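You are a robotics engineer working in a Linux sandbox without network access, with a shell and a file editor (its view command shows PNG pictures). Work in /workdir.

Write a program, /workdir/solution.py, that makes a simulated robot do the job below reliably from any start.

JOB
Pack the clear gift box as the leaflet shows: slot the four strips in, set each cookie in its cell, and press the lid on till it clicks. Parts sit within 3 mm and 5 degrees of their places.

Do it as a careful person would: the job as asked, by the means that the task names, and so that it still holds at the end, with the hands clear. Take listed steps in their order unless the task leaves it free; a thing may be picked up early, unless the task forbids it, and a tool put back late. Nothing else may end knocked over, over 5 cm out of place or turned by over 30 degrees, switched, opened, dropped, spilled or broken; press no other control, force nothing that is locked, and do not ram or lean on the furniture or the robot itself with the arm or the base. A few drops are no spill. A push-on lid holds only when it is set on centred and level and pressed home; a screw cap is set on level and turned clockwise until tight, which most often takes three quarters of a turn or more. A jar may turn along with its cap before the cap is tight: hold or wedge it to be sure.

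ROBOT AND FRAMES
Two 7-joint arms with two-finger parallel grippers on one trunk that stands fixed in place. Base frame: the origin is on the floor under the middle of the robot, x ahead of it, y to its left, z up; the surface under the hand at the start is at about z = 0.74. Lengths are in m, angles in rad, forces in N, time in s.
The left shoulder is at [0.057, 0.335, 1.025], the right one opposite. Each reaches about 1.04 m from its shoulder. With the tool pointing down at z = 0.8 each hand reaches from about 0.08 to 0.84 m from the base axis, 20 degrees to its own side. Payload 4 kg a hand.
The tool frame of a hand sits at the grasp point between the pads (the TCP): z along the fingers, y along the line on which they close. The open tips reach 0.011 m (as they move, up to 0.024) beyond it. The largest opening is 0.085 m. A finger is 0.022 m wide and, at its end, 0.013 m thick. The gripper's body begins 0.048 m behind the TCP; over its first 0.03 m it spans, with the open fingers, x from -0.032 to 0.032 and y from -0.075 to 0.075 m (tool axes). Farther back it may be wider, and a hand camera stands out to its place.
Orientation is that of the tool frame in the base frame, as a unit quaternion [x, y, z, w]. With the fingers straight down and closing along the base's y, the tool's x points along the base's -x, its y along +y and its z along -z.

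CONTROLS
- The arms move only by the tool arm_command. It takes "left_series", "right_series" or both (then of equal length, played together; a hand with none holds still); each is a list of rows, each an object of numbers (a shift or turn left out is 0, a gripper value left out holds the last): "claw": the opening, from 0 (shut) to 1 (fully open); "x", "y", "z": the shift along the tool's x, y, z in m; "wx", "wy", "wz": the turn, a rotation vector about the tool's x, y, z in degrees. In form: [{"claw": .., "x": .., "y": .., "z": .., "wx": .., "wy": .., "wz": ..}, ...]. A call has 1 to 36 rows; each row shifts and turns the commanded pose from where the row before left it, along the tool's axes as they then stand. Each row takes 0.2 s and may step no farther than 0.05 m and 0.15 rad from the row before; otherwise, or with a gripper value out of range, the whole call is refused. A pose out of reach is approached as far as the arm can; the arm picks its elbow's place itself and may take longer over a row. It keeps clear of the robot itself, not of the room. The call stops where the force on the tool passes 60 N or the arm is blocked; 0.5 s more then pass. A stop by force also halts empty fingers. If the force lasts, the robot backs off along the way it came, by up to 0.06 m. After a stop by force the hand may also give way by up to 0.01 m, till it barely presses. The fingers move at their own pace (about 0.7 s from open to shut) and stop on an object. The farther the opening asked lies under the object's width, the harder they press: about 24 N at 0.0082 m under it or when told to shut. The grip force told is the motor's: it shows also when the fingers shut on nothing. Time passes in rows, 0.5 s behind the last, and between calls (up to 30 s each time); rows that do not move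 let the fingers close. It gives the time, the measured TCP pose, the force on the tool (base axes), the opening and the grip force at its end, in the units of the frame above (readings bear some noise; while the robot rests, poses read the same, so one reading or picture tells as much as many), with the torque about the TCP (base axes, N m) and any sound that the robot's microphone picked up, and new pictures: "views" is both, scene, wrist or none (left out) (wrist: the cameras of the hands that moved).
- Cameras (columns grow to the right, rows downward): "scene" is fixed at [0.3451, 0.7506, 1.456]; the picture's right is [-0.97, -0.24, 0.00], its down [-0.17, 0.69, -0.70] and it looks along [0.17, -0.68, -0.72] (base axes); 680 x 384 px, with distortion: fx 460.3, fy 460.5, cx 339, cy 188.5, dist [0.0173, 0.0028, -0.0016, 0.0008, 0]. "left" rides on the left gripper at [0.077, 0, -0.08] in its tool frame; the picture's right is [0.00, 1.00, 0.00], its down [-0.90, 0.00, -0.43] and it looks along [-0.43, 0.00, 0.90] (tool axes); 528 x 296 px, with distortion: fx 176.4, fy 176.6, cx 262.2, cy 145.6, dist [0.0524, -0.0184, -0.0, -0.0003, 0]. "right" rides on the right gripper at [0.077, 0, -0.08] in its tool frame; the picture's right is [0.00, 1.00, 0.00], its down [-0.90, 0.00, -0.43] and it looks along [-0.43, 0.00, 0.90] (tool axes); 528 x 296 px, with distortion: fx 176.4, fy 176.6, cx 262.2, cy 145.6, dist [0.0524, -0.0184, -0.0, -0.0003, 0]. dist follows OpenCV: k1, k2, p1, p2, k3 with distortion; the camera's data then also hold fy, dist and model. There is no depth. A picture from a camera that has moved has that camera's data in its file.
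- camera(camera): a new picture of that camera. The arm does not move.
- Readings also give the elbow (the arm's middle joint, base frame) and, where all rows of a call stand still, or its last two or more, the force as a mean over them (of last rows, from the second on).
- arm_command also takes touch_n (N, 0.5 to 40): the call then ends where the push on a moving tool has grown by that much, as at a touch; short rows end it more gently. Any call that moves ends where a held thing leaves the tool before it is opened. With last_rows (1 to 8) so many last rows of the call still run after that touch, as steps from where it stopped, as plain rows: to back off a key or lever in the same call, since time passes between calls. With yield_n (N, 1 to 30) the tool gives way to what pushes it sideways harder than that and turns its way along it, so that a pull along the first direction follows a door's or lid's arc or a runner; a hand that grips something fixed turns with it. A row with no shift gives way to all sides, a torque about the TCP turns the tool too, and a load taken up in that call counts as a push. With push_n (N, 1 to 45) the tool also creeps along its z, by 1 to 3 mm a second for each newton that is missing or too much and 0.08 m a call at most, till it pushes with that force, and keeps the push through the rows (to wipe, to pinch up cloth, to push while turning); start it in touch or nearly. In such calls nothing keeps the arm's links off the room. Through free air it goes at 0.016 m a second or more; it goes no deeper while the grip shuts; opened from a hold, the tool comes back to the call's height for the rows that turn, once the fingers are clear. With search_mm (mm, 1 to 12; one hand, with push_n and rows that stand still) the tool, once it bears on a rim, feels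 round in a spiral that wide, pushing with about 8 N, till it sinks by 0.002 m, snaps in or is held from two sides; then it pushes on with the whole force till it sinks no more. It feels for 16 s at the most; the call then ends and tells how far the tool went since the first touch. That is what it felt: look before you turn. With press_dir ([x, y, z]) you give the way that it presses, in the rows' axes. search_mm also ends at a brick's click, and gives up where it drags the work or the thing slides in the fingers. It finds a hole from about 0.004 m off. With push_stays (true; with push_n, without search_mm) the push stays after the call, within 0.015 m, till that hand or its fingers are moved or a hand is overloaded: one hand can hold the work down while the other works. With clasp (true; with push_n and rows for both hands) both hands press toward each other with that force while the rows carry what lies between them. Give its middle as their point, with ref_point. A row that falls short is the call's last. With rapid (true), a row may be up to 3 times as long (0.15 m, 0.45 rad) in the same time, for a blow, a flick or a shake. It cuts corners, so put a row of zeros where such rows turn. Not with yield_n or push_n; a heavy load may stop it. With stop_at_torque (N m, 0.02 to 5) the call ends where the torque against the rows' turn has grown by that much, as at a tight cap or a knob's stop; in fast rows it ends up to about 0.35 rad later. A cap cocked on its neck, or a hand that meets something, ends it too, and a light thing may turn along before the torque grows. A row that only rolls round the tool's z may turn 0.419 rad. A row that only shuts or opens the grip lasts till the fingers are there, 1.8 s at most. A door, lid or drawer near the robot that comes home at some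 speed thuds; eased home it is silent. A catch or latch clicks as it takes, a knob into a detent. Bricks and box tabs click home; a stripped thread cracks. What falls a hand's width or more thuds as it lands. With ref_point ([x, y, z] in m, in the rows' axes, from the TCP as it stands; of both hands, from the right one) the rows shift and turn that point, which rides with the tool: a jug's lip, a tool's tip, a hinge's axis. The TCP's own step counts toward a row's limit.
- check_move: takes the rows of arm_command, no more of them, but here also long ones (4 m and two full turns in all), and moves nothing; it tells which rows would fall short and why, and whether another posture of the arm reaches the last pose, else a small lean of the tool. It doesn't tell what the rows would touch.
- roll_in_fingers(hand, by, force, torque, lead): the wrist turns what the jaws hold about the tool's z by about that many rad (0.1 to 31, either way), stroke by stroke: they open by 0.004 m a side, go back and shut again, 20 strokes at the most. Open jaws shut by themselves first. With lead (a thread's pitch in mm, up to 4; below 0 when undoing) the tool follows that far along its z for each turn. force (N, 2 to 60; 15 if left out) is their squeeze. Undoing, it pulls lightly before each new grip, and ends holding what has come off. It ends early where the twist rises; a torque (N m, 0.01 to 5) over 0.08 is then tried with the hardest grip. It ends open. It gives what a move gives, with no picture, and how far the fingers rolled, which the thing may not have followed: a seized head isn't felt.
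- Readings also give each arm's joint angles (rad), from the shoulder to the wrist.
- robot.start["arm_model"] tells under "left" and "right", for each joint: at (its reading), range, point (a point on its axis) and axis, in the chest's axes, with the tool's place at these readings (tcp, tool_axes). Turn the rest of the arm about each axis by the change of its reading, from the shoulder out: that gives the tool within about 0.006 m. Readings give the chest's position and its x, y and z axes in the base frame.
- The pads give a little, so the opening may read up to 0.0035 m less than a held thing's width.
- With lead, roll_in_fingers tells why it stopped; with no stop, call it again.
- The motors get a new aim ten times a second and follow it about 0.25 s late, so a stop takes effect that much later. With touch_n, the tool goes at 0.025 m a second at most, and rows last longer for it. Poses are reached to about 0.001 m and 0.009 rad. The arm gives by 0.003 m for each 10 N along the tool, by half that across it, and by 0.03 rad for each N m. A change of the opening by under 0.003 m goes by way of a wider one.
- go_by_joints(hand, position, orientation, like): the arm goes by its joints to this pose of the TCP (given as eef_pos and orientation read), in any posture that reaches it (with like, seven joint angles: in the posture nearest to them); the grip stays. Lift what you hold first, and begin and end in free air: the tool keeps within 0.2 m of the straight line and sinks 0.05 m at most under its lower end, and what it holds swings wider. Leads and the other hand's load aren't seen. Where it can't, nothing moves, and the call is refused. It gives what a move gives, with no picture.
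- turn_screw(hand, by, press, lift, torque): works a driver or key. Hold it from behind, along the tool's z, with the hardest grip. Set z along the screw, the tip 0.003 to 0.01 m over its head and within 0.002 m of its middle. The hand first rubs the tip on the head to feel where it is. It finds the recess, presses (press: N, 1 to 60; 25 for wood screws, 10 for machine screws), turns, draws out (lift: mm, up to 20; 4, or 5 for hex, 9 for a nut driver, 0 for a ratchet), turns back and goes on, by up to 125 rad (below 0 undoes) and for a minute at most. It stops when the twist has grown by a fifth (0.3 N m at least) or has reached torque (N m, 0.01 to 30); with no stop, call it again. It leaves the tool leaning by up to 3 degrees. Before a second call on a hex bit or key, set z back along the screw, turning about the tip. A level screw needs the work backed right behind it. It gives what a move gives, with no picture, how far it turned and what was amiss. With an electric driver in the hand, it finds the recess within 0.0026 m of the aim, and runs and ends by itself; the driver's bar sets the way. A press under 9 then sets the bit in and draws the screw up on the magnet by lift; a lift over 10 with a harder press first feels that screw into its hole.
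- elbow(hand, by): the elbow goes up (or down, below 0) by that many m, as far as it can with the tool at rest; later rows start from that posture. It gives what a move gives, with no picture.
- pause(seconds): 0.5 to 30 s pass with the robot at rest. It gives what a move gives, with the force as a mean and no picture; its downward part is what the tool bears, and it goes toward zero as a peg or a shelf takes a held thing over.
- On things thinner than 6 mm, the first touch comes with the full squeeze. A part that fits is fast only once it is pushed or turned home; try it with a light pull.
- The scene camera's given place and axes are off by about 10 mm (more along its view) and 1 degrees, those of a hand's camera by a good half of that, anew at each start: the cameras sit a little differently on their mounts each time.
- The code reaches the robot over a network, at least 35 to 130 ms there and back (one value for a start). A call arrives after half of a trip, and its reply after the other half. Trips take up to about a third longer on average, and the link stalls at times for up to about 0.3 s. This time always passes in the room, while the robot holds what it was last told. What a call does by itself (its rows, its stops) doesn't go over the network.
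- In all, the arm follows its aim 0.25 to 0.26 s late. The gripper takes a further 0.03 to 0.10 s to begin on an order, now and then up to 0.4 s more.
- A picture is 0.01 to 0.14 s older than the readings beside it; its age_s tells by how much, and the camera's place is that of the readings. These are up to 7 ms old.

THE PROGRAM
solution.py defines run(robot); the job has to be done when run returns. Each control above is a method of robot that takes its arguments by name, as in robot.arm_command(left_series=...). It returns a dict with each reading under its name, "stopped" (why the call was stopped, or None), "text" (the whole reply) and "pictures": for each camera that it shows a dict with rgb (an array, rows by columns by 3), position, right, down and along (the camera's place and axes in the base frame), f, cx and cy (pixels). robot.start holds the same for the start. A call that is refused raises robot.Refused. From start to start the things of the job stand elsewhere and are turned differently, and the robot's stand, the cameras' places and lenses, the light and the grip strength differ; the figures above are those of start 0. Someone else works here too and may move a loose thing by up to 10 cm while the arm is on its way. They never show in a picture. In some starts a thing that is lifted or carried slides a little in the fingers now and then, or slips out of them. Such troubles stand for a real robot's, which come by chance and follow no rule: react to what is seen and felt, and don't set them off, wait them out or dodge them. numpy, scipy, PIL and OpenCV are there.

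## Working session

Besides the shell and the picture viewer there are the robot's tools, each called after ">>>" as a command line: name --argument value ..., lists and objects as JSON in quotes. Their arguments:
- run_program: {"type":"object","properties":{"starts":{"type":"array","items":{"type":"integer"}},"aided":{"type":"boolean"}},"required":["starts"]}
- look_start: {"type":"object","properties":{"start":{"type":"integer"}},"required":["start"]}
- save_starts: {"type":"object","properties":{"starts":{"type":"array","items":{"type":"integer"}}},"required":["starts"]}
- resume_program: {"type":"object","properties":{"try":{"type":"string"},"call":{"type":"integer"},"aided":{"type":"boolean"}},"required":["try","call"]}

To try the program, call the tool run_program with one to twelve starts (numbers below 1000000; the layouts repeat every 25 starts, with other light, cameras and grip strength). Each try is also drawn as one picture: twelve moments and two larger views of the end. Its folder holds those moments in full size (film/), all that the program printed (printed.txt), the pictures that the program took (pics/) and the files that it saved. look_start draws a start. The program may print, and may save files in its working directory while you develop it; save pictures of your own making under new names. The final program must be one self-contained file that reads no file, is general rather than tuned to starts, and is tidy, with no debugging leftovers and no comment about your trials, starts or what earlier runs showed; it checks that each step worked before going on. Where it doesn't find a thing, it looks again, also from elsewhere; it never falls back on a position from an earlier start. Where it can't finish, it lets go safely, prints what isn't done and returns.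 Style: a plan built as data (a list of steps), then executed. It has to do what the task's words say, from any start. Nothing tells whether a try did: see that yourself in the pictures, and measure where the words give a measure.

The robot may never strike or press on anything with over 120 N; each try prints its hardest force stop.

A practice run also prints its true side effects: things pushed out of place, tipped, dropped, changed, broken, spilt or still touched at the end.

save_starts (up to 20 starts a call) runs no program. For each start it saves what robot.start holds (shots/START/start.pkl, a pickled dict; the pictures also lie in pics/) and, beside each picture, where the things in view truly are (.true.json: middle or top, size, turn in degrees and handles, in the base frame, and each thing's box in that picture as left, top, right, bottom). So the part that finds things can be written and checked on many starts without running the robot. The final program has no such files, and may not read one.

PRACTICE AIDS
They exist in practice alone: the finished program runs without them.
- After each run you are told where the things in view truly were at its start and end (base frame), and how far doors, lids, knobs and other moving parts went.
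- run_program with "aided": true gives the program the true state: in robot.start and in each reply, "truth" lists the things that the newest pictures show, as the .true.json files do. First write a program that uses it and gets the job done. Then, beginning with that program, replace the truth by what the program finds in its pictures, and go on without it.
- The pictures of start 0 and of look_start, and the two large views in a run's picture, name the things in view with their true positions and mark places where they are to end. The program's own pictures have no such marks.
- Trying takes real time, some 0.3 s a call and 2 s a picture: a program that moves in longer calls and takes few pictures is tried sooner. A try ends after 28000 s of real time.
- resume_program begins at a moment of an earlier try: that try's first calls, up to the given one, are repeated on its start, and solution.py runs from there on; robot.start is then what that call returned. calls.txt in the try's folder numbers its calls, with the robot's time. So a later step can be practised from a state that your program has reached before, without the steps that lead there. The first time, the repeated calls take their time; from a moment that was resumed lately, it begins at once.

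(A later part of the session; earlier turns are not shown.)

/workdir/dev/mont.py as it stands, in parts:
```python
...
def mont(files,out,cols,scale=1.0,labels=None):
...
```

```bash
cd /workdir; ls; ls dev; cat dev/base.py; cat dev/vis.py; cat dev/ba3.py
```

```text
dev
pics
runs
shots
solution.py
start0
ba1.py
ba2.py
ba3.py
ba4.py
base.py
explore1.py
explore2.py
explore3.py
explore4.py
explore5.py
explore6.py
geo1.py
kin.py
m1.png
m2.png
m3.png
m4.png
mont.py
reach.py
summ.py
sv1.py
truth.py
vis.py
x006.npy
y006_0.npy
y006_1.npy
import numpy as np, cv2, pickle, os, time
from scipy.spatial.transform import Rotation as Rot
np.set_printoptions(precision=4,suppress=True,linewidth=200)
DOWN=np.array([[-1.,0,0],[0,1,0],[0,0,-1]])
CAM=np.array([0.077,0,-0.08])
def down(yaw=0,pitch=0,roll=0):
    return Rot.from_euler('z',yaw,degrees=True).as_matrix()@Rot.from_euler('y',-pitch,degrees=True).as_matrix()@Rot.from_euler('x',roll,degrees=True).as_matrix()@DOWN
def aim(target,dist,yaw,pitch,roll=0,up=0.0):
    R=down(yaw,pitch,roll)
    a=np.radians(25.5-up)
    along=R@np.array([-np.sin(a),0,np.cos(a)])
    return np.array(target)-dist*along-R@CAM,R
class Arm:
    def __init__(s,robot,side):
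        s.r=robot;s.side=side;s.take(robot.start);s.log=[];s.pc=s.p.copy();s.Rc=s.R.copy();s.verbose=True
    def take(s,rep):
        s.rep=rep
        if s.side+'_eef_pos' in rep:
            s.p=np.array(rep[s.side+'_eef_pos']);s.R=Rot.from_quat(rep[s.side+'_orientation']).as_matrix()
            s.F=np.array(rep[s.side+'_wrist_force']);s.w=rep[s.side+'_grip_width']
    def rows(s,p,R,step=0.04,ang=0.12):
        p0=s.pc;R0=s.Rc
        p=np.array(p,float)
        w=Rot.from_matrix(R0.T@R).as_rotvec()
        n=int(max(1,np.ceil(np.linalg.norm(p-p0)/step),np.ceil(np.linalg.norm(w)/ang)))
        rows=[];Rc=R0.copy()
        for i in range(n):
            d=Rc.T@(p-p0)/n; wd=np.degrees(w/n)
            rows.append(dict(x=d[0],y=d[1],z=d[2],wx=wd[0],wy=wd[1],wz=wd[2]))
            Rc=Rc@Rot.from_rotvec(w/n).as_matrix()
        return [{k:float(v) for k,v in r.items()} for r in rows]
    def cmd(s,rows,**kw):
        rep=s.r.arm_command(**{s.side+'_series':rows},**kw);s.take(rep);return rep
    def go(s,p,R=None,claw=None,step=0.04,hold=0,**kw):
        R=s.Rc if R is None else R
        p=np.array(p,float)
        rows=s.rows(p,R,step)
        if claw is not None: rows[0]['claw']=claw
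        rows+= [dict(x=0.)]*hold
        while len(rows)>36:
            s.cmd(rows[:36]);rows=rows[36:]
        rep=s.cmd(rows,**kw)
        s.pc,s.Rc=p,R
        if rep['stopped'] or np.linalg.norm(s.p-p)>0.006: s.pc,s.Rc=s.p.copy(),s.R.copy()
        if s.verbose or rep['stopped'] or np.linalg.norm(s.p-p)>0.006: print(s.side,'go',p,'e',((s.p-p)*1000).round(1),'deg',np.degrees(Rot.from_matrix(s.R@R.T).as_rotvec()).round(2),rep['stopped'],'F',s.F,'w',s.w,'t',rep['time'],[ (k,v) for k,v in rep.items() if 'sound' in k or 'heard' in k])
        return rep
    def fine(s,p,R=None,tol=0.0004,n=3):
        R=s.Rc if R is None else R
        s.go(p,R)
        for i in range(n):
            if np.linalg.norm(s.p-p)<tol: break
            s.go(s.pc+(np.array(p)-s.p)*0.8,s.Rc)
    def grip(s,w,hold=4):
        return s.go(s.pc,claw=float(np.clip(w/0.085,0,1)),hold=hold)
    def shot(s,tag='',other=None):
        rep=s.r.camera(camera=s.side)
        pic=rep['pictures'][s.side]
        s.log.append(dict(tag=tag,p=s.p,R=s.R,pic=pic,truth=rep.get('truth'),w=s.w,other=None if other is None else (other.p,other.R,other.w)))
        return pic
    def save(s,name=None):
        pickle.dump(s.log,open(name or s.side+'.pkl','wb'))
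import numpy as np, cv2, pickle
from scipy.spatial.transform import Rotation as Rot
from scipy.optimize import least_squares
from scipy.ndimage import map_coordinates
np.set_printoptions(precision=4,suppress=True,linewidth=200)
def campose(pic,m):
    R=np.array([pic['right'],pic['down'],pic['along']]).T
    u,_,vt=np.linalg.svd(R);R=u@vt
    return pic['position']+R@m[:3], R@Rot.from_rotvec(m[3:6]).as_matrix()
def project(pic,m,P):
    c,R=campose(pic,m)
    q=(np.asarray(P)-c)@R
    x=q[...,0]/q[...,2];y=q[...,1]/q[...,2]
    k1,k2,p1,p2,k3=pic['dist'];r2=x*x+y*y
    g=1+k1*r2+k2*r2*r2+k3*r2**3
    xd=x*g+2*p1*x*y+p2*(r2+2*x*x);yd=y*g+p1*(r2+2*y*y)+2*p2*x*y
    return np.stack([pic['f']*xd+pic['cx'],pic['fy']*yd+pic['cy']],-1)
def rays(pic,m,uv):
    c,R=campose(pic,m)
    K=np.array([[pic['f'],0,pic['cx']],[0,pic['fy'],pic['cy']],[0,0,1]])
    n=cv2.undistortPointsIter(np.asarray(uv,float).reshape(-1,1,2),K,np.array(pic['dist'],float),None,None,(3,30,1e-9)).reshape(-1,2)
    d=np.c_[n,np.ones(len(n))]@R.T
    return c,d
def onplane(pic,m,uv,z):
    c,d=rays(pic,m,uv)
    return c+d*((z-c[2])/d[:,2])[:,None]
def ortho(pic,m,O,U,V,ur,vr,res):
    u=np.arange(ur[0],ur[1],res);v=np.arange(vr[0],vr[1],res)
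    P=np.array(O)+u[None,:,None]*np.array(U)+v[:,None,None]*np.array(V)
    uv=project(pic,m,P).astype(np.float32)
    return cv2.remap(pic['rgb'][:,:,::-1],uv[...,0],uv[...,1],cv2.INTER_CUBIC)
from vis import *
import sys
def fitbox(pics,m,box,free='mb',h=0.0772,ranges=(10,5,2.5,2.5),extra=False):
    t=np.r_[np.linspace(-.068,-.04,8),np.linspace(-.012,.012,7),np.linspace(.04,.068,8)]
    x=np.r_[m,box,h,0,0,0]
    def edges(x,t):
        cx,cy,z,yaw,h=x[6:11];out=[]
        for k in range(4):
            a=yaw+k*np.pi/2
            n=np.array([np.cos(a),np.sin(a),0]);d=np.array([-n[1],n[0],0])
            out.append((np.array([cx,cy,z])+n*h+t[:,None]*d,n))
        return out
    def proj(pic,x,P):
        p=dict(pic);p['f']=pic['f']*(1+x[11]);p['fy']=pic['fy']*(1+x[11]);p['cx']=pic['cx']+x[12]*100;p['cy']=pic['cy']+x[13]*100
        return project(p,x[:6],P)
    F=([0,1,2,3,4,5] if 'm' in free else [])+[6,7,9]+([8] if 'z' in free else [])+([10] if 'h' in free else [])+([11,12,13] if 'k' in free else [])
    for rng in ranges:
        obs=[]
        for vi,pic in enumerate(pics):
            g=pic['rgb'].astype(float);g=cv2.GaussianBlur(g[...,0],(0,0),0.6)
            for e,(P,n) in enumerate(edges(x,t)):
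                uv=proj(pic,x,P);tan=proj(pic,x,P+1e-4*np.array([-n[1],n[0],0]))-uv
                tan/=np.linalg.norm(tan,axis=1)[:,None];nn=np.c_[tan[:,1],-tan[:,0]]
                nn*=np.sign(((proj(pic,x,P+1e-4*n)-uv)*nn).sum(1))[:,None]
                s=np.arange(-rng,rng+.01,.125)
                S=uv[:,None]+s[None,:,None]*nn[:,None]
                f=lambda d:map_coordinates(g,[S[...,1]+d*nn[:,None,1],S[...,0]+d*nn[:,None,0]],order=1,mode='nearest')
                G=f(-1)-f(1);j=G.argmax(1);o=f(2.5)
                for i in range(len(t)):
                    if G[i,j[i]]>15 and 0<j[i]<len(s)-1 and o[i,j[i]]>65 and 3<uv[i,0]<524 and 3<uv[i,1]<292:
                        w=np.maximum(G[i]-0.6*G[i,j[i]],0)*(abs(s-s[j[i]])<2)
                        obs.append((vi,e,t[i],*(uv[i]+(w@s)/w.sum()*nn[i]),*nn[i]))
        obs=np.array(obs)
        def res(y):
            z=x.copy();z[F]=y
            r=np.zeros(len(obs))
            for vi,pic in enumerate(pics):
                for e in range(4):
                    I=(obs[:,0]==vi)&(obs[:,1]==e)
                    if I.any(): r[I]=((proj(pic,z,edges(z,obs[I,2])[e][0])-obs[I,3:5])*obs[I,5:7]).sum(1)
            return r
        sol=least_squares(res,x[F],loss='soft_l1' if rng>4 else 'cauchy',f_scale=0.3,x_scale=1e-3);x[F]=sol.x
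    r=sol.fun
    print(free,len(obs),round(np.median(abs(r)),3),x[:3]*1e3,np.degrees(x[3:6]),x[6:9]*1000,round(np.degrees(x[9]),3),round(x[10]*1000,2),x[11:]*100)
    return x
if __name__=='__main__':
    L=pickle.load(open('../runs/006_start0/left.pkl','rb'))
    Rg=pickle.load(open('../runs/006_start0/right.pkl','rb'))
    x=np.load('x006.npy')
    for k,V in enumerate([L,Rg]):
        pics=[l['pic'] for l in V if l['tag']=='box']
        for fr in ['mzhk','mzh','mz']:
            y=fitbox(pics,x[6*k:6*k+6],x[12:16],fr)
        np.save(f'y006_{k}.npy',y)
    y=np.load('y006_0.npy')
    for l in L[12:16]: fitbox([l['pic']],y[:6],y[6:10],'z')
    # wall elevations
    m=y[:6];C=y[6:9].copy();C[2]=0.74;yaw=y[9]
    from mont import mont
    ims=[]
    for vi,k in [(12,0),(13,2),(14,1),(15,3)]:
        a=yaw+k*np.pi/2;n=np.array([np.cos(a),np.sin(a),0]);d=np.array([-n[1],n[0],0])
        for hh in (0.078,0.072):
            im=ortho(L[vi]['pic'],m,C+n*hh,d,[0,0,-1],(-0.045,0.045),(-0.045,0.002),1e-4)
            for z in range(0,45,5): cv2.line(im,(0,450-z*10),(25,450-z*10),(0,0,255),1); cv2.putText(im,str(z),(28,455-z*10),0,.45,(0,0,255))
            for u in range(-40,45,5): cv2.line(im,(450+u*10,455),(450+u*10,470),(0,0,255),1)
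            ims.append(im)
    mont(ims[:4],'m1.png',2)
    ims=[]
    for vi,k,sg in [(12,3,1),(13,3,-1),(14,2,1),(15,2,-1)]:
        a=yaw+k*np.pi/2;n=np.array([np.cos(a),np.sin(a),0]);d=np.array([-n[1],n[0],0])
        im=ortho(L[vi]['pic'],m,C+[0,0,0.02],d,-n,(-0.045,0.045),(-0.09,-0.06),1e-4)
        for u in range(-40,45,5): cv2.line(im,(450+u*10,285),(450+u*10,300),(0,0,255),1)
        for z in range(60,90,5): cv2.line(im,(0,900-z*10),(25,900-z*10),(0,0,255),1); cv2.putText(im,str(z),(28,905-z*10),0,.45,(0,0,255))
        ims.append(im)
    mont(ims,'m2.png',2)
```

```bash
cd /workdir; cat dev/ba4.py; cat dev/kin.py; cat dev/truth.py; cat dev/mont.py; cat dev/sv1.py; cat dev/explore6.py; ls runs; ls shots/0 shots/0/pics
```

```text
from ba3 import *
import copy
a=np.radians(25.5)
M=np.array([[0,1,0],[-np.cos(a),0,-np.sin(a)],[-np.sin(a),0,np.cos(a)]]).T
for k,nm in enumerate(['left','right']):
    V=pickle.load(open(f'../runs/006_start0/{nm}.pkl','rb'))
    A=np.vstack([np.c_[l['R'],np.eye(3)] for l in V]);y=np.concatenate([l['pic']['position']-l['p'] for l in V])
    s=np.linalg.lstsq(A,y,rcond=None)[0];print(s*1000,(A@s-y).reshape(-1,3).std(0)*1000)
    y0=np.load(f'y006_{k}.npy')
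    for wp,wr in[(0,0),(.5,0),(1,0),(.5,.5),(1,1)]:
        pics=[]
        for l in V:
            if l['tag']!='box': continue
            pic=dict(l['pic']);c,R=campose(pic,np.zeros(6));c=c-s[3:]
            pic['position']=c+wp*(l['p']+R@M.T@s[:3]-c)
            pic['right'],pic['down'],pic['along']=(R@Rot.from_rotvec(wr*Rot.from_matrix(R.T@l['R']@M).as_rotvec()).as_matrix()).T
            pics.append(pic)
        print(wp,wr,end=' ');fitbox(pics,y0[:6],y0[6:10],'mz',ranges=(4,2.5))
import numpy as np,pickle
from scipy.spatial.transform import Rotation as Rot
np.set_printoptions(precision=3,suppress=True,linewidth=200)
def fk(M,q,chest=np.array([0,0,1.025])):
    R=np.eye(3);t=np.zeros(3);pts=[];axs=[]
    for i in range(7):
        a=np.array(M['axis'][i]);a=a/np.linalg.norm(a);p=np.array(M['point'][i])
        pts.append(R@p+t+chest);axs.append(R@a)
        Ri=Rot.from_rotvec(a*(q[i]-M['at'][i])).as_matrix()
        t=t+R@(p-Ri@p);R=R@Ri
    return R@np.array(M['tcp'])+t+chest,R@np.array(M['tool_axes']).T,np.array(pts),np.array(axs)
if __name__=='__main__':
    for s in list(range(25))+[25,26,27]:
        d=pickle.load(open(f'/workdir/shots/{s}/start.pkl','rb'))
        o=[]
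        for h in['left','right']:
            M=d['arm_model'][h]
            p,R,pts,_=fk(M,M['at']);o+=[np.array(M['at']).round(1),((p-d[h+'_eef_pos'])*1000).round(1)]
        print(s,*o)
    for h in['left','right']:
        M=d['arm_model'][h];p,R,pts,ax=fk(M,np.zeros(7));print(h,p,pts,ax,R,sep='\n')
import json,glob,os,sys
def truth(s):
    T={}
    out=[]
    for c in ['scene','left','right']:
        f=f'/workdir/shots/{s}/pics/000_{c}.true.json'
        if not os.path.exists(f): return None
        d=json.load(open(f))
        for t in d['things']:
            k=(t['name'],tuple(t['centre']) if 'centre' in t else None)
            if k not in T: T[k]=t; out.append(t)
    return out
if __name__=='__main__':
    for s in sys.argv[1:]:
        print('==',s)
        for t in truth(s) or []:
            print({k:v for k,v in t.items() if k!='box'})
import cv2,numpy as np,sys
def mont(files,out,cols,scale=1.0,labels=None):
    ims=[]
    for i,f in enumerate(files):
        im=cv2.imread(f) if isinstance(f,str) else f.copy()
        if scale!=1: im=cv2.resize(im,None,fx=scale,fy=scale,interpolation=cv2.INTER_CUBIC if scale>1 else cv2.INTER_AREA)
        if labels: cv2.putText(im,str(labels[i]),(5,18),0,0.6,(0,0,255),2)
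        ims.append(im)
    h=max(i.shape[0] for i in ims);w=max(i.shape[1] for i in ims)
    rows=(len(ims)+cols-1)//cols
    M=np.zeros((rows*h,cols*w,3),np.uint8)
    for k,im in enumerate(ims):
        M[(k//cols)*h:(k//cols)*h+im.shape[0],(k%cols)*w:(k%cols)*w+im.shape[1]]=im
    cv2.imwrite(out,M)
from vis import *
from mont import mont
import glob,sys
ims=[];lab=[]
for f in sorted(glob.glob('../runs/*/survey.pkl')):
    d=pickle.load(open(f,'rb'));s=f.split('start')[1].split('/')[0]
    V=[d['L'][0],d['L'][1],d['R'][1],d['R'][0]]
    O=[ortho(v['pic'],np.zeros(6),[0,0,0.75],[0,-1,0],[-1,0,0],(-0.62,0.48),(-1.0,-0.15),0.0022) for v in V]
    out=O[0].copy();y=0.62-np.arange(out.shape[1])*0.0022
    for o,lim in zip(O[1:],(0.27,0.06,-0.17)): out[:,y<lim]=o[:,y<lim]
    ims.append(out);lab.append(s)
mont(ims,'m1.png',4,1,lab)
def run(robot):
    L=Arm(robot,'left');Rr=Arm(robot,'right');L.verbose=Rr.verbose=False
    for A,sg in((L,1),(Rr,-1)):
        p=[0.52,sg*0.33,1.0];R=down(sg*90,-15)
        rep=robot.go_by_joints(hand=A.side,position=p,orientation=list(Rot.from_matrix(R).as_quat()),like=[-0.4,0.55,-0.7,1.4,0.35,1.4,1.1])
        A.take(rep);A.pc,A.Rc=np.array(p),R
        print(A.side,rep['time'],rep[A.side+'_joint angles'],rep[A.side+'_elbow'],A.p,rep['stopped'])
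    L.go([0.52,0.42,1.0],claw=1);L.shot('survey')
    L.go([0.52,0.2,1.0]);L.shot('survey')
    L.go([0.52,0.42,1.0])
    Rr.shot('survey')
    Rr.go([0.52,-0.1,1.0]);Rr.shot('survey')
    print(Rr.rep['right_joint angles'],L.rep['left_joint angles'])
    sc=robot.camera(camera='scene')
    pickle.dump(dict(L=L.log,R=Rr.log,scene=sc['pictures']['scene'],truth=sc.get('truth')),open('survey.pkl','wb'))
002_start1
004_start0
005_start0
006_start0
007_start0
008_start0
009_start14
009_start23
009_start24
009_start3
009_start5
009_start6
010_start25
010_start26
010_start27
010_start29
010_start32
010_start33
010_start34
010_start35
010_start36
010_start37
shots/0:
pics
start.pkl

shots/0/pics:
000_left.json
000_left.png
000_left.true.json
000_right.json
000_right.png
000_right.true.json
000_scene.json
000_scene.png
000_scene.true.json
```

```bash
cd /workdir/dev; python truth.py 0; python - <<'E'
import pickle
d=pickle.load(open('../shots/0/start.pkl','rb'))
print([k for k in d])
print({k:(v if k!='rgb' else v.shape) for k,v in d['pictures']['left'].items()})
E
cat ../runs/008_start0/printed.txt | head -30; ls ../runs/008_start0/ ../runs/008_start0/pics
```

```text
== 0
{'name': 'clear gift box', 'centre': [0.453, 0.119, 0.758], 'size': [0.162, 0.162, 0.036], 'yaw': -87.0, 'tilt': 0, 'foot_top_z': [0.74, 0.776]}
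{'name': 'red divider strip', 'centre': [0.632, 0.225, 0.76], 'size': [0.154, 0.003, 0.024], 'yaw': -72.0, 'tilt': 0, 'foot_top_z': [0.748, 0.772]}
{'name': 'red divider strip', 'centre': [0.664, 0.235, 0.76], 'size': [0.154, 0.003, 0.024], 'yaw': -72.0, 'tilt': 0, 'foot_top_z': [0.748, 0.772]}
{'name': 'red divider strip', 'centre': [0.695, 0.245, 0.76], 'size': [0.154, 0.003, 0.024], 'yaw': -72.0, 'tilt': 180, 'foot_top_z': [0.748, 0.772]}
{'name': 'red divider strip', 'centre': [0.727, 0.255, 0.76], 'size': [0.154, 0.003, 0.024], 'yaw': -72.0, 'tilt': 180, 'foot_top_z': [0.748, 0.772]}
{'name': 'white sugar cookie', 'centre': [0.371, -0.147, 0.753], 'size': [0.035, 0.035, 0.026], 'yaw': -7.0, 'tilt': 0, 'foot_top_z': [0.74, 0.766]}
{'name': 'yellow pineapple cookie', 'centre': [0.556, -0.184, 0.753], 'size': [0.035, 0.035, 0.026], 'yaw': 94.0, 'tilt': 0, 'foot_top_z': [0.74, 0.766]}
{'name': 'yellow pineapple cookie', 'centre': [0.568, -0.008, 0.757], 'size': [0.035, 0.035, 0.026], 'yaw': -157.0, 'tilt': 0, 'foot_top_z': [0.744, 0.77]}
{'name': 'yellow pineapple cookie', 'centre': [0.686, 0.074, 0.753], 'size': [0.035, 0.035, 0.026], 'yaw': -41.0, 'tilt': 0, 'foot_top_z': [0.74, 0.766]}
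{'name': 'yellow pineapple cookie', 'centre': [0.622, 0.092, 0.753], 'size': [0.035, 0.035, 0.026], 'yaw': 75.0, 'tilt': 0, 'foot_top_z': [0.74, 0.766]}
{'name': 'brown cocoa cookie', 'centre': [0.447, -0.039, 0.757], 'size': [0.035, 0.035, 0.026], 'yaw': 90.0, 'tilt': 0, 'foot_top_z': [0.744, 0.77]}
{'name': 'brown cocoa cookie', 'centre': [0.435, -0.188, 0.753], 'size': [0.035, 0.035, 0.026], 'yaw': -86.0, 'tilt': 0, 'foot_top_z': [0.74, 0.766]}
{'name': 'brown cocoa cookie', 'centre': [0.692, -0.021, 0.757], 'size': [0.035, 0.035, 0.026], 'yaw': 144.0, 'tilt': 0, 'foot_top_z': [0.744, 0.77]}
{'name': 'brown cocoa cookie', 'centre': [0.78, -0.119, 0.753], 'size': [0.035, 0.035, 0.026], 'yaw': -171.0, 'tilt': 0, 'foot_top_z': [0.74, 0.766]}
{'name': 'clear square lid', 'centre': [0.495, 0.342, 0.76], 'size': [0.169, 0.169, 0.04], 'yaw': 2.0, 'tilt': 0, 'foot_top_z': [0.74, 0.78]}
{'name': 'blue grooved ring', 'centre': [0.533, -0.281, 0.765], 'size': [0.048, 0.048, 0.018], 'yaw': -90.0, 'tilt': 0, 'foot_top_z': [0.756, 0.774]}
['stopped', 'text', 'time', 'left_eef_pos', 'left_orientation', 'left_wrist_force', 'left_wrist_torque', 'left_grip_width', 'left_finger_force', 'left_joint angles', 'left_elbow', 'right_eef_pos', 'right_orientation', 'right_wrist_force', 'right_wrist_torque', 'right_grip_width', 'right_finger_force', 'right_joint angles', 'right_elbow', 'chest position', 'chest axes', 'pictures', 'arm_model']
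{'position': array([0.4028, 0.2557, 1.1034]), 'right': array([ 0.0013,  1.    , -0.0011]), 'down': array([ 9.028e-01, -7.000e-04,  4.302e-01]), 'along': array([ 0.4302, -0.0015, -0.9028]), 'f': 176.4, 'cx': 262.2, 'cy': 145.6, 'fy': 176.6, 'dist': array([ 0.0524, -0.0184, -0.    , -0.0003,  0.    ]), 'model': 'radial', 'age_s': 0.022, 'rgb': (296, 528, 3)}
left go [0.58  0.45  0.742] e [-0.4 -0.1 21.8] deg [ 0.11  0.11 -0.11] stopped in row 11 (left hand): the force on the tool changed by as much as was asked; the commanded pose now lies on the row's line, as far along as the tool got F [-0.6  0.   0.1] w 0.0 t 6.3 []
w 0 0.0 touch z 0.7638 [-0.6  0.   0.1]
left go [0.58  0.45  0.742] e [ 0.9  0.2 32.2] deg [ 0.    0.11 -0.11] stopped in row 4 (left hand): the force on the tool changed by as much as was asked; the commanded pose now lies on the row's line, as far along as the tool got F [-0.9  0.   3.1] w 0.0198 t 10.0 []
w 0.02 0.0198 touch z 0.7742 [-0.9  0.   3.1]
left go [0.58  0.45  0.742] e [ 0.3 -0.4 32.6] deg [-0.23 -0.11  0.34] stopped in row 3 (left hand): the force on the tool changed by as much as was asked; the commanded pose now lies on the row's line, as far along as the tool got F [-0.9  0.   2.1] w 0.0349 t 13.5 []
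w 0.035 0.0349 touch z 0.7746 [-0.9  0.   2.1]
left go [0.58  0.45  0.742] e [-0.9 -0.3 30.8] deg [-0.23 -0.11 -0.11] stopped in row 3 (left hand): the force on the tool changed by as much as was asked; the commanded pose now lies on the row's line, as far along as the tool got F [-0.1  0.1  0.1] w 0.0498 t 16.9 []
w 0.05 0.0498 touch z 0.7728 [-0.1  0.1  0.1]
left go [0.58  0.45  0.742] e [ 0.5  0.9 21. ] deg [ 0.23  0.   -0.11] stopped in row 11 (left hand): the force on the tool changed by as much as was asked; the commanded pose now lies on the row's line, as far along as the tool got F [-0.4  0.5  0.8] w 0.0851 t 22.0 []
w 0.085 0.0851 touch z 0.763 [-0.4  0.5  0.8]
z 0.786 0.7879 w 0.0155 0.5 [ 0.3 -0.1  3.3]
left go [0.622 0.092 0.784] e [ 4.  -0.8  6.5] deg [ 0.24 -0.89  0.32] stopped in row 5 (left hand): the held thing left the tool; the commanded pose is now the measured one F [ 0.4  0.1 -0.1] w 0.0149 t 35.4 []
z 0.784 0.7905 w 0.0149 0.0 [ 0.4  0.1 -0.1]
z 0.782 0.7873 w 0.0163 3.3 [-0.3 -0.1  7.5]
z 0.78 0.7827 w 0.0257 23.0 [0.1 1.2 4.2]
z 0.778 0.7803 w 0.0279 24.2 [-0.8  0.3  2.9]
z 0.776 0.7794 w 0.0295 24.0 [0.2 0.3 4.3]
z 0.774 0.7746 w 0.0343 23.9 [-0.2  0.4  0.5]
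z 0.772 0.7716 w 0.0344 23.2 [0.4 0.6 0.8]
z 0.768 0.7678 w 0.0344 23.9 [ 0.5 -0.2  1. ]
knob z 0.798 0.8036 w 0.0002 14.1 [0.2 0.9 8.7]
knob z 0.79 0.7894 w 0.0267 23.4 [ 0.5 -1.1  0.4]
knob z 0.785 0.784 w 0.0268 24.1 [ 0.6 -0.4  0.4]
knob z 0.78 0.7787 w 0.0268 23.6 [0.  0.  1.2]
knob z 0.775 0.7749 w 0.0378 23.2 [-1.3  0.1  2.3]
../runs/008_start0/:
calls.txt
film
film.png
left.pkl
pics
printed.txt
solution.py

../runs/008_start0/pics:
000_left.json
000_left.png
000_right.json
000_right.png
000_scene.json
000_scene.png
081_left.json
081_left.png
083_left.json
083_left.png
086_left.json
086_left.png
088_left.json
088_left.png
091_left.json
091_left.png
```

View /workdir/start0/pics/000_scene.png

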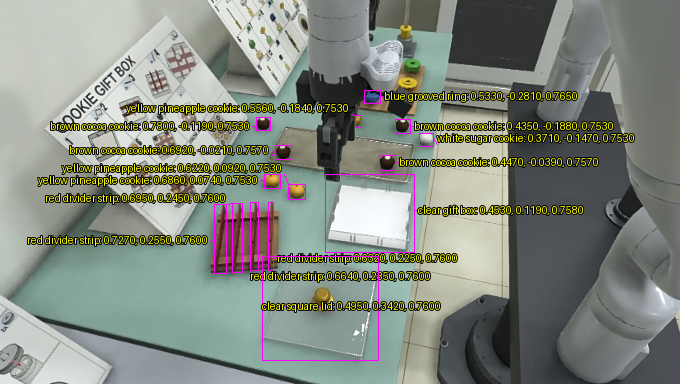

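```bash
cd /workdir/dev; python sv1.py; python -c "
import cv2; print(cv2.imread('m1.png').shape)"
```

```text
(1548, 2000, 3)
```

View /workdir/dev/m1.png

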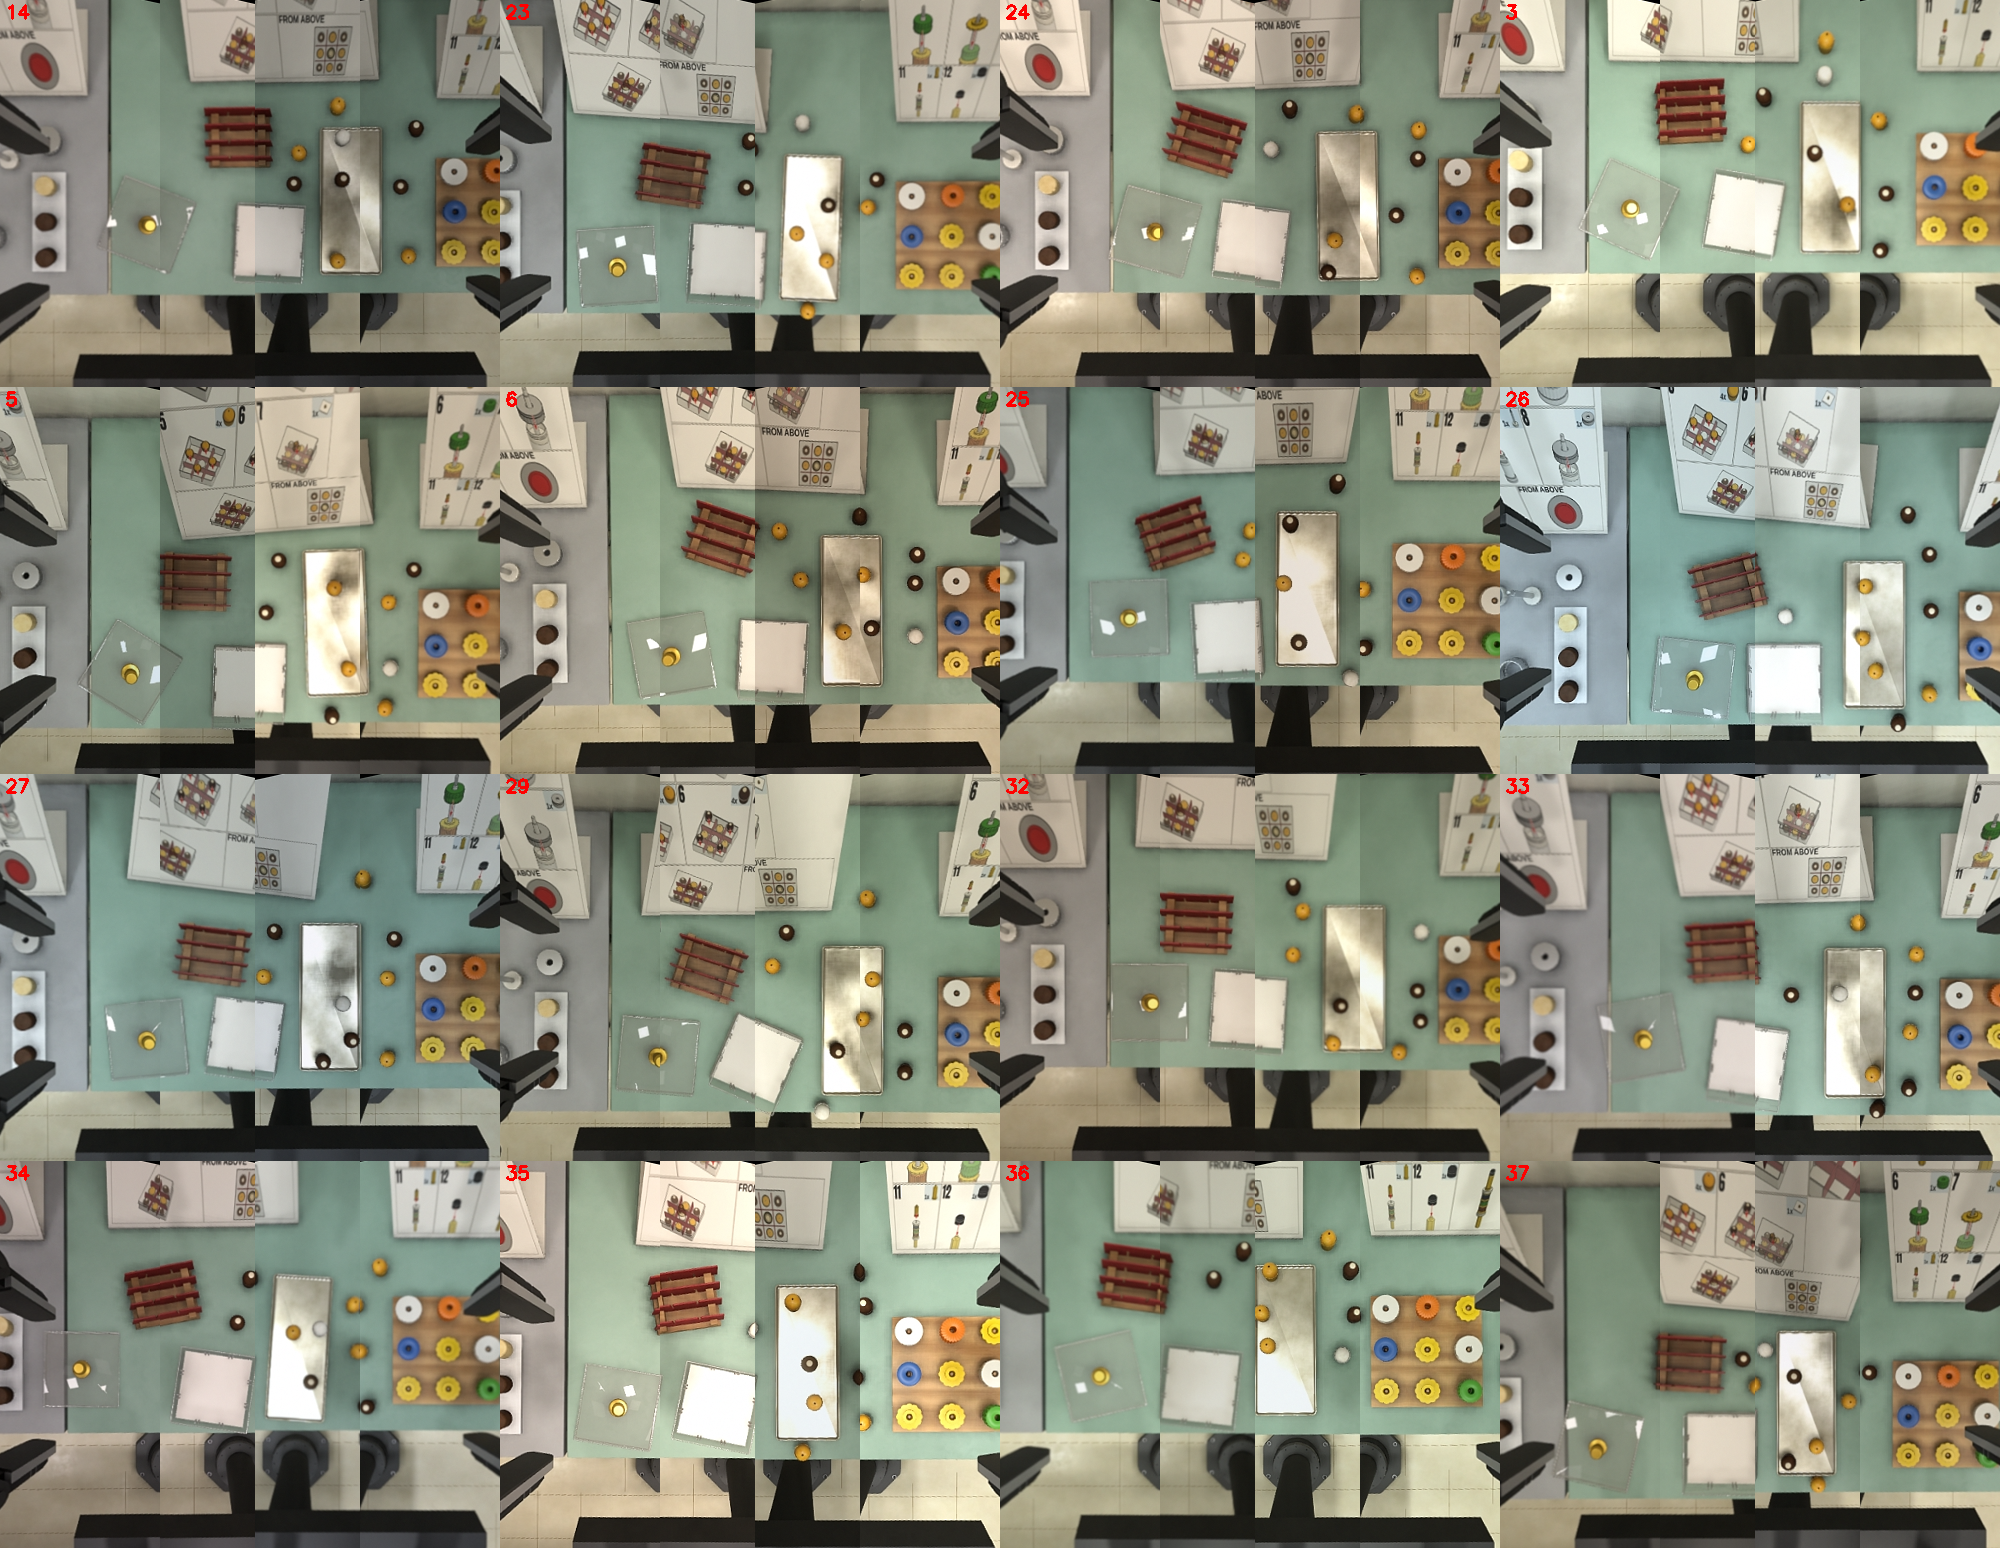

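```bash
cd /workdir/dev; python - <<'E'
from vis import *
from mont import mont
L=pickle.load(open('../runs/006_start0/left.pkl','rb'))
for i,l in enumerate(L):
    e=Rot.from_matrix(l['R']@np.diag([-1,1,-1])).as_euler('ZYX',degrees=True)
    print(i,l['tag'],l['p'],e.round(0),l['w'])
I=[i for i,l in enumerate(L) if l['tag']!='box'][:15]
mont([L[i]['pic']['rgb'][:,:,::-1] for i in I],'m1.png',3,1.2,I)
E
python ba4.py | cut -c1-150
```

```text
0 box [0.4975 0.1188 0.8447] [ 0. 15.  0.] 0.0852
1 box [0.4793 0.1194 0.826 ] [0. 0. 0.] 0.0852
2 box [0.4396 0.1197 0.8561] [  0. -15.  -0.] 0.0852
3 box [0.4846 0.1503 0.8676] [45. 15.  0.] 0.0852
4 box [0.4521 0.1636 0.8469] [90. 15.  0.] 0.0852
5 box [0.4904 0.1524 0.846 ] [90. 10. 20.] 0.0852
6 box [0.4151 0.1534 0.8444] [ 90.  10. -20.] 0.0852
7 box [0.4521 0.1259 0.8385] [ 90. -10.   0.] 0.0852
8 box [0.4294 0.1423 0.8715] [135.  10.   0.] 0.0852
9 box [0.4085 0.1189 0.8475] [180.  15.  -0.] 0.0852
10 box [0.4265 0.1186 0.8277] [180.   0.   0.] 0.0852
11 box [0.4116 0.1197 0.9481] [180.  15.   0.] 0.0852
12 boxnear [0.4273 0.1175 0.7852] [93. -0.  0.] 0.0163
13 boxnear [0.4771 0.1184 0.7854] [93. -0.  0.] 0.0163
14 boxnear [0.4508 0.093  0.7856] [3. 0. 0.] 0.0163
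15 boxnear [0.4526 0.1446 0.7848] [3. 0. 0.] 0.0163
16 overstrip [0.6317 0.2244 0.7994] [108.   0.   0.] 0.0212
17 atstrip [0.6321 0.2248 0.7801] [108.   0.   0.] 0.0212
18 gripstrip [0.6322 0.2247 0.7804] [108.   0.   0.] 0.0028
19 heldstrip [0.6326 0.2246 0.8288] [108.   0.   0.] 0.0028
20 atcookie [0.6227 0.0919 0.7722] [90.  0.  0.] 0.0559
21 gripcookie [0.622  0.0917 0.7718] [90.  0.  0.] 0.0351
22 atcookie [0.498  0.002  0.8509] [91.  3.  1.] 0.055
23 gripcookie [0.4985 0.0021 0.8511] [91.  3.  1.] 0.0275
[ 77.0356  -0.1175 -80.4518  -0.318    0.9265  -0.0346] [0.3226 0.1778 0.2996]
0 0 mz 1104 0.111 [-2.3517 -4.2959  0.2664] [ 0.0942 -0.1279  0.2802] [452.5237 118.4796 745.3433] 3.694 77.2 [0. 0. 0.]
0.5 0 mz 1104 0.102 [-2.5437 -4.0418  0.2186] [ 0.1507 -0.1102  0.3398] [452.562  118.5535 745.4243] 3.645 77.2 [0. 0. 0.]
1 0 mz 1104 0.139 [-2.7301 -3.9601  0.175 ] [ 0.1788 -0.0892  0.3918] [452.5633 118.586  745.4657] 3.605 77.2 [0. 0. 0.]
0.5 0.5 mz 1104 0.114 [-2.3358 -4.22    0.299 ] [ 0.1057 -0.1797  0.4451] [452.5876 118.688  745.3308] 3.564 77.2 [0. 0. 0.]
1 1 mz 1104 0.154 [-2.4034 -4.2113  0.2281] [ 0.1076 -0.2015  0.5382] [452.5818 118.845  745.3981] 3.519 77.2 [0. 0. 0.]
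[ 77.0508   0.0885 -79.9999   1.229    0.3079  -0.5877] [0.1703 0.2709 0.1473]
0 0 mz 639 0.1 [ -2.524    5.074  -10.3444] [-0.6375 -0.1453 -0.0307] [452.3391 118.3508 745.6236] 3.398 77.2 [0. 0. 0.]
0.5 0 mz 639 0.091 [-2.4534  4.9452 -9.8883] [-0.6306 -0.1959  0.0956] [452.4047 118.3511 745.2333] 3.259 77.2 [0. 0. 0.]
1 0 mz 639 0.103 [-2.4094  4.8235 -9.5209] [-0.6304 -0.2412  0.2116] [452.4828 118.3558 744.9349] 3.13 77.2 [0. 0. 0.]
0.5 0.5 mz 639 0.095 [-2.4872  4.7319 -9.6366] [-0.6802 -0.1427 -0.1806] [452.5354 118.4657 744.9893] 3.564 77.2 [0. 0. 0.]
1 1 mz 639 0.149 [-2.3697  4.439  -9.0091] [-0.7245 -0.162  -0.2963] [452.7461 118.6085 744.4299] 3.693 77.2 [0. 0. 0.]
```

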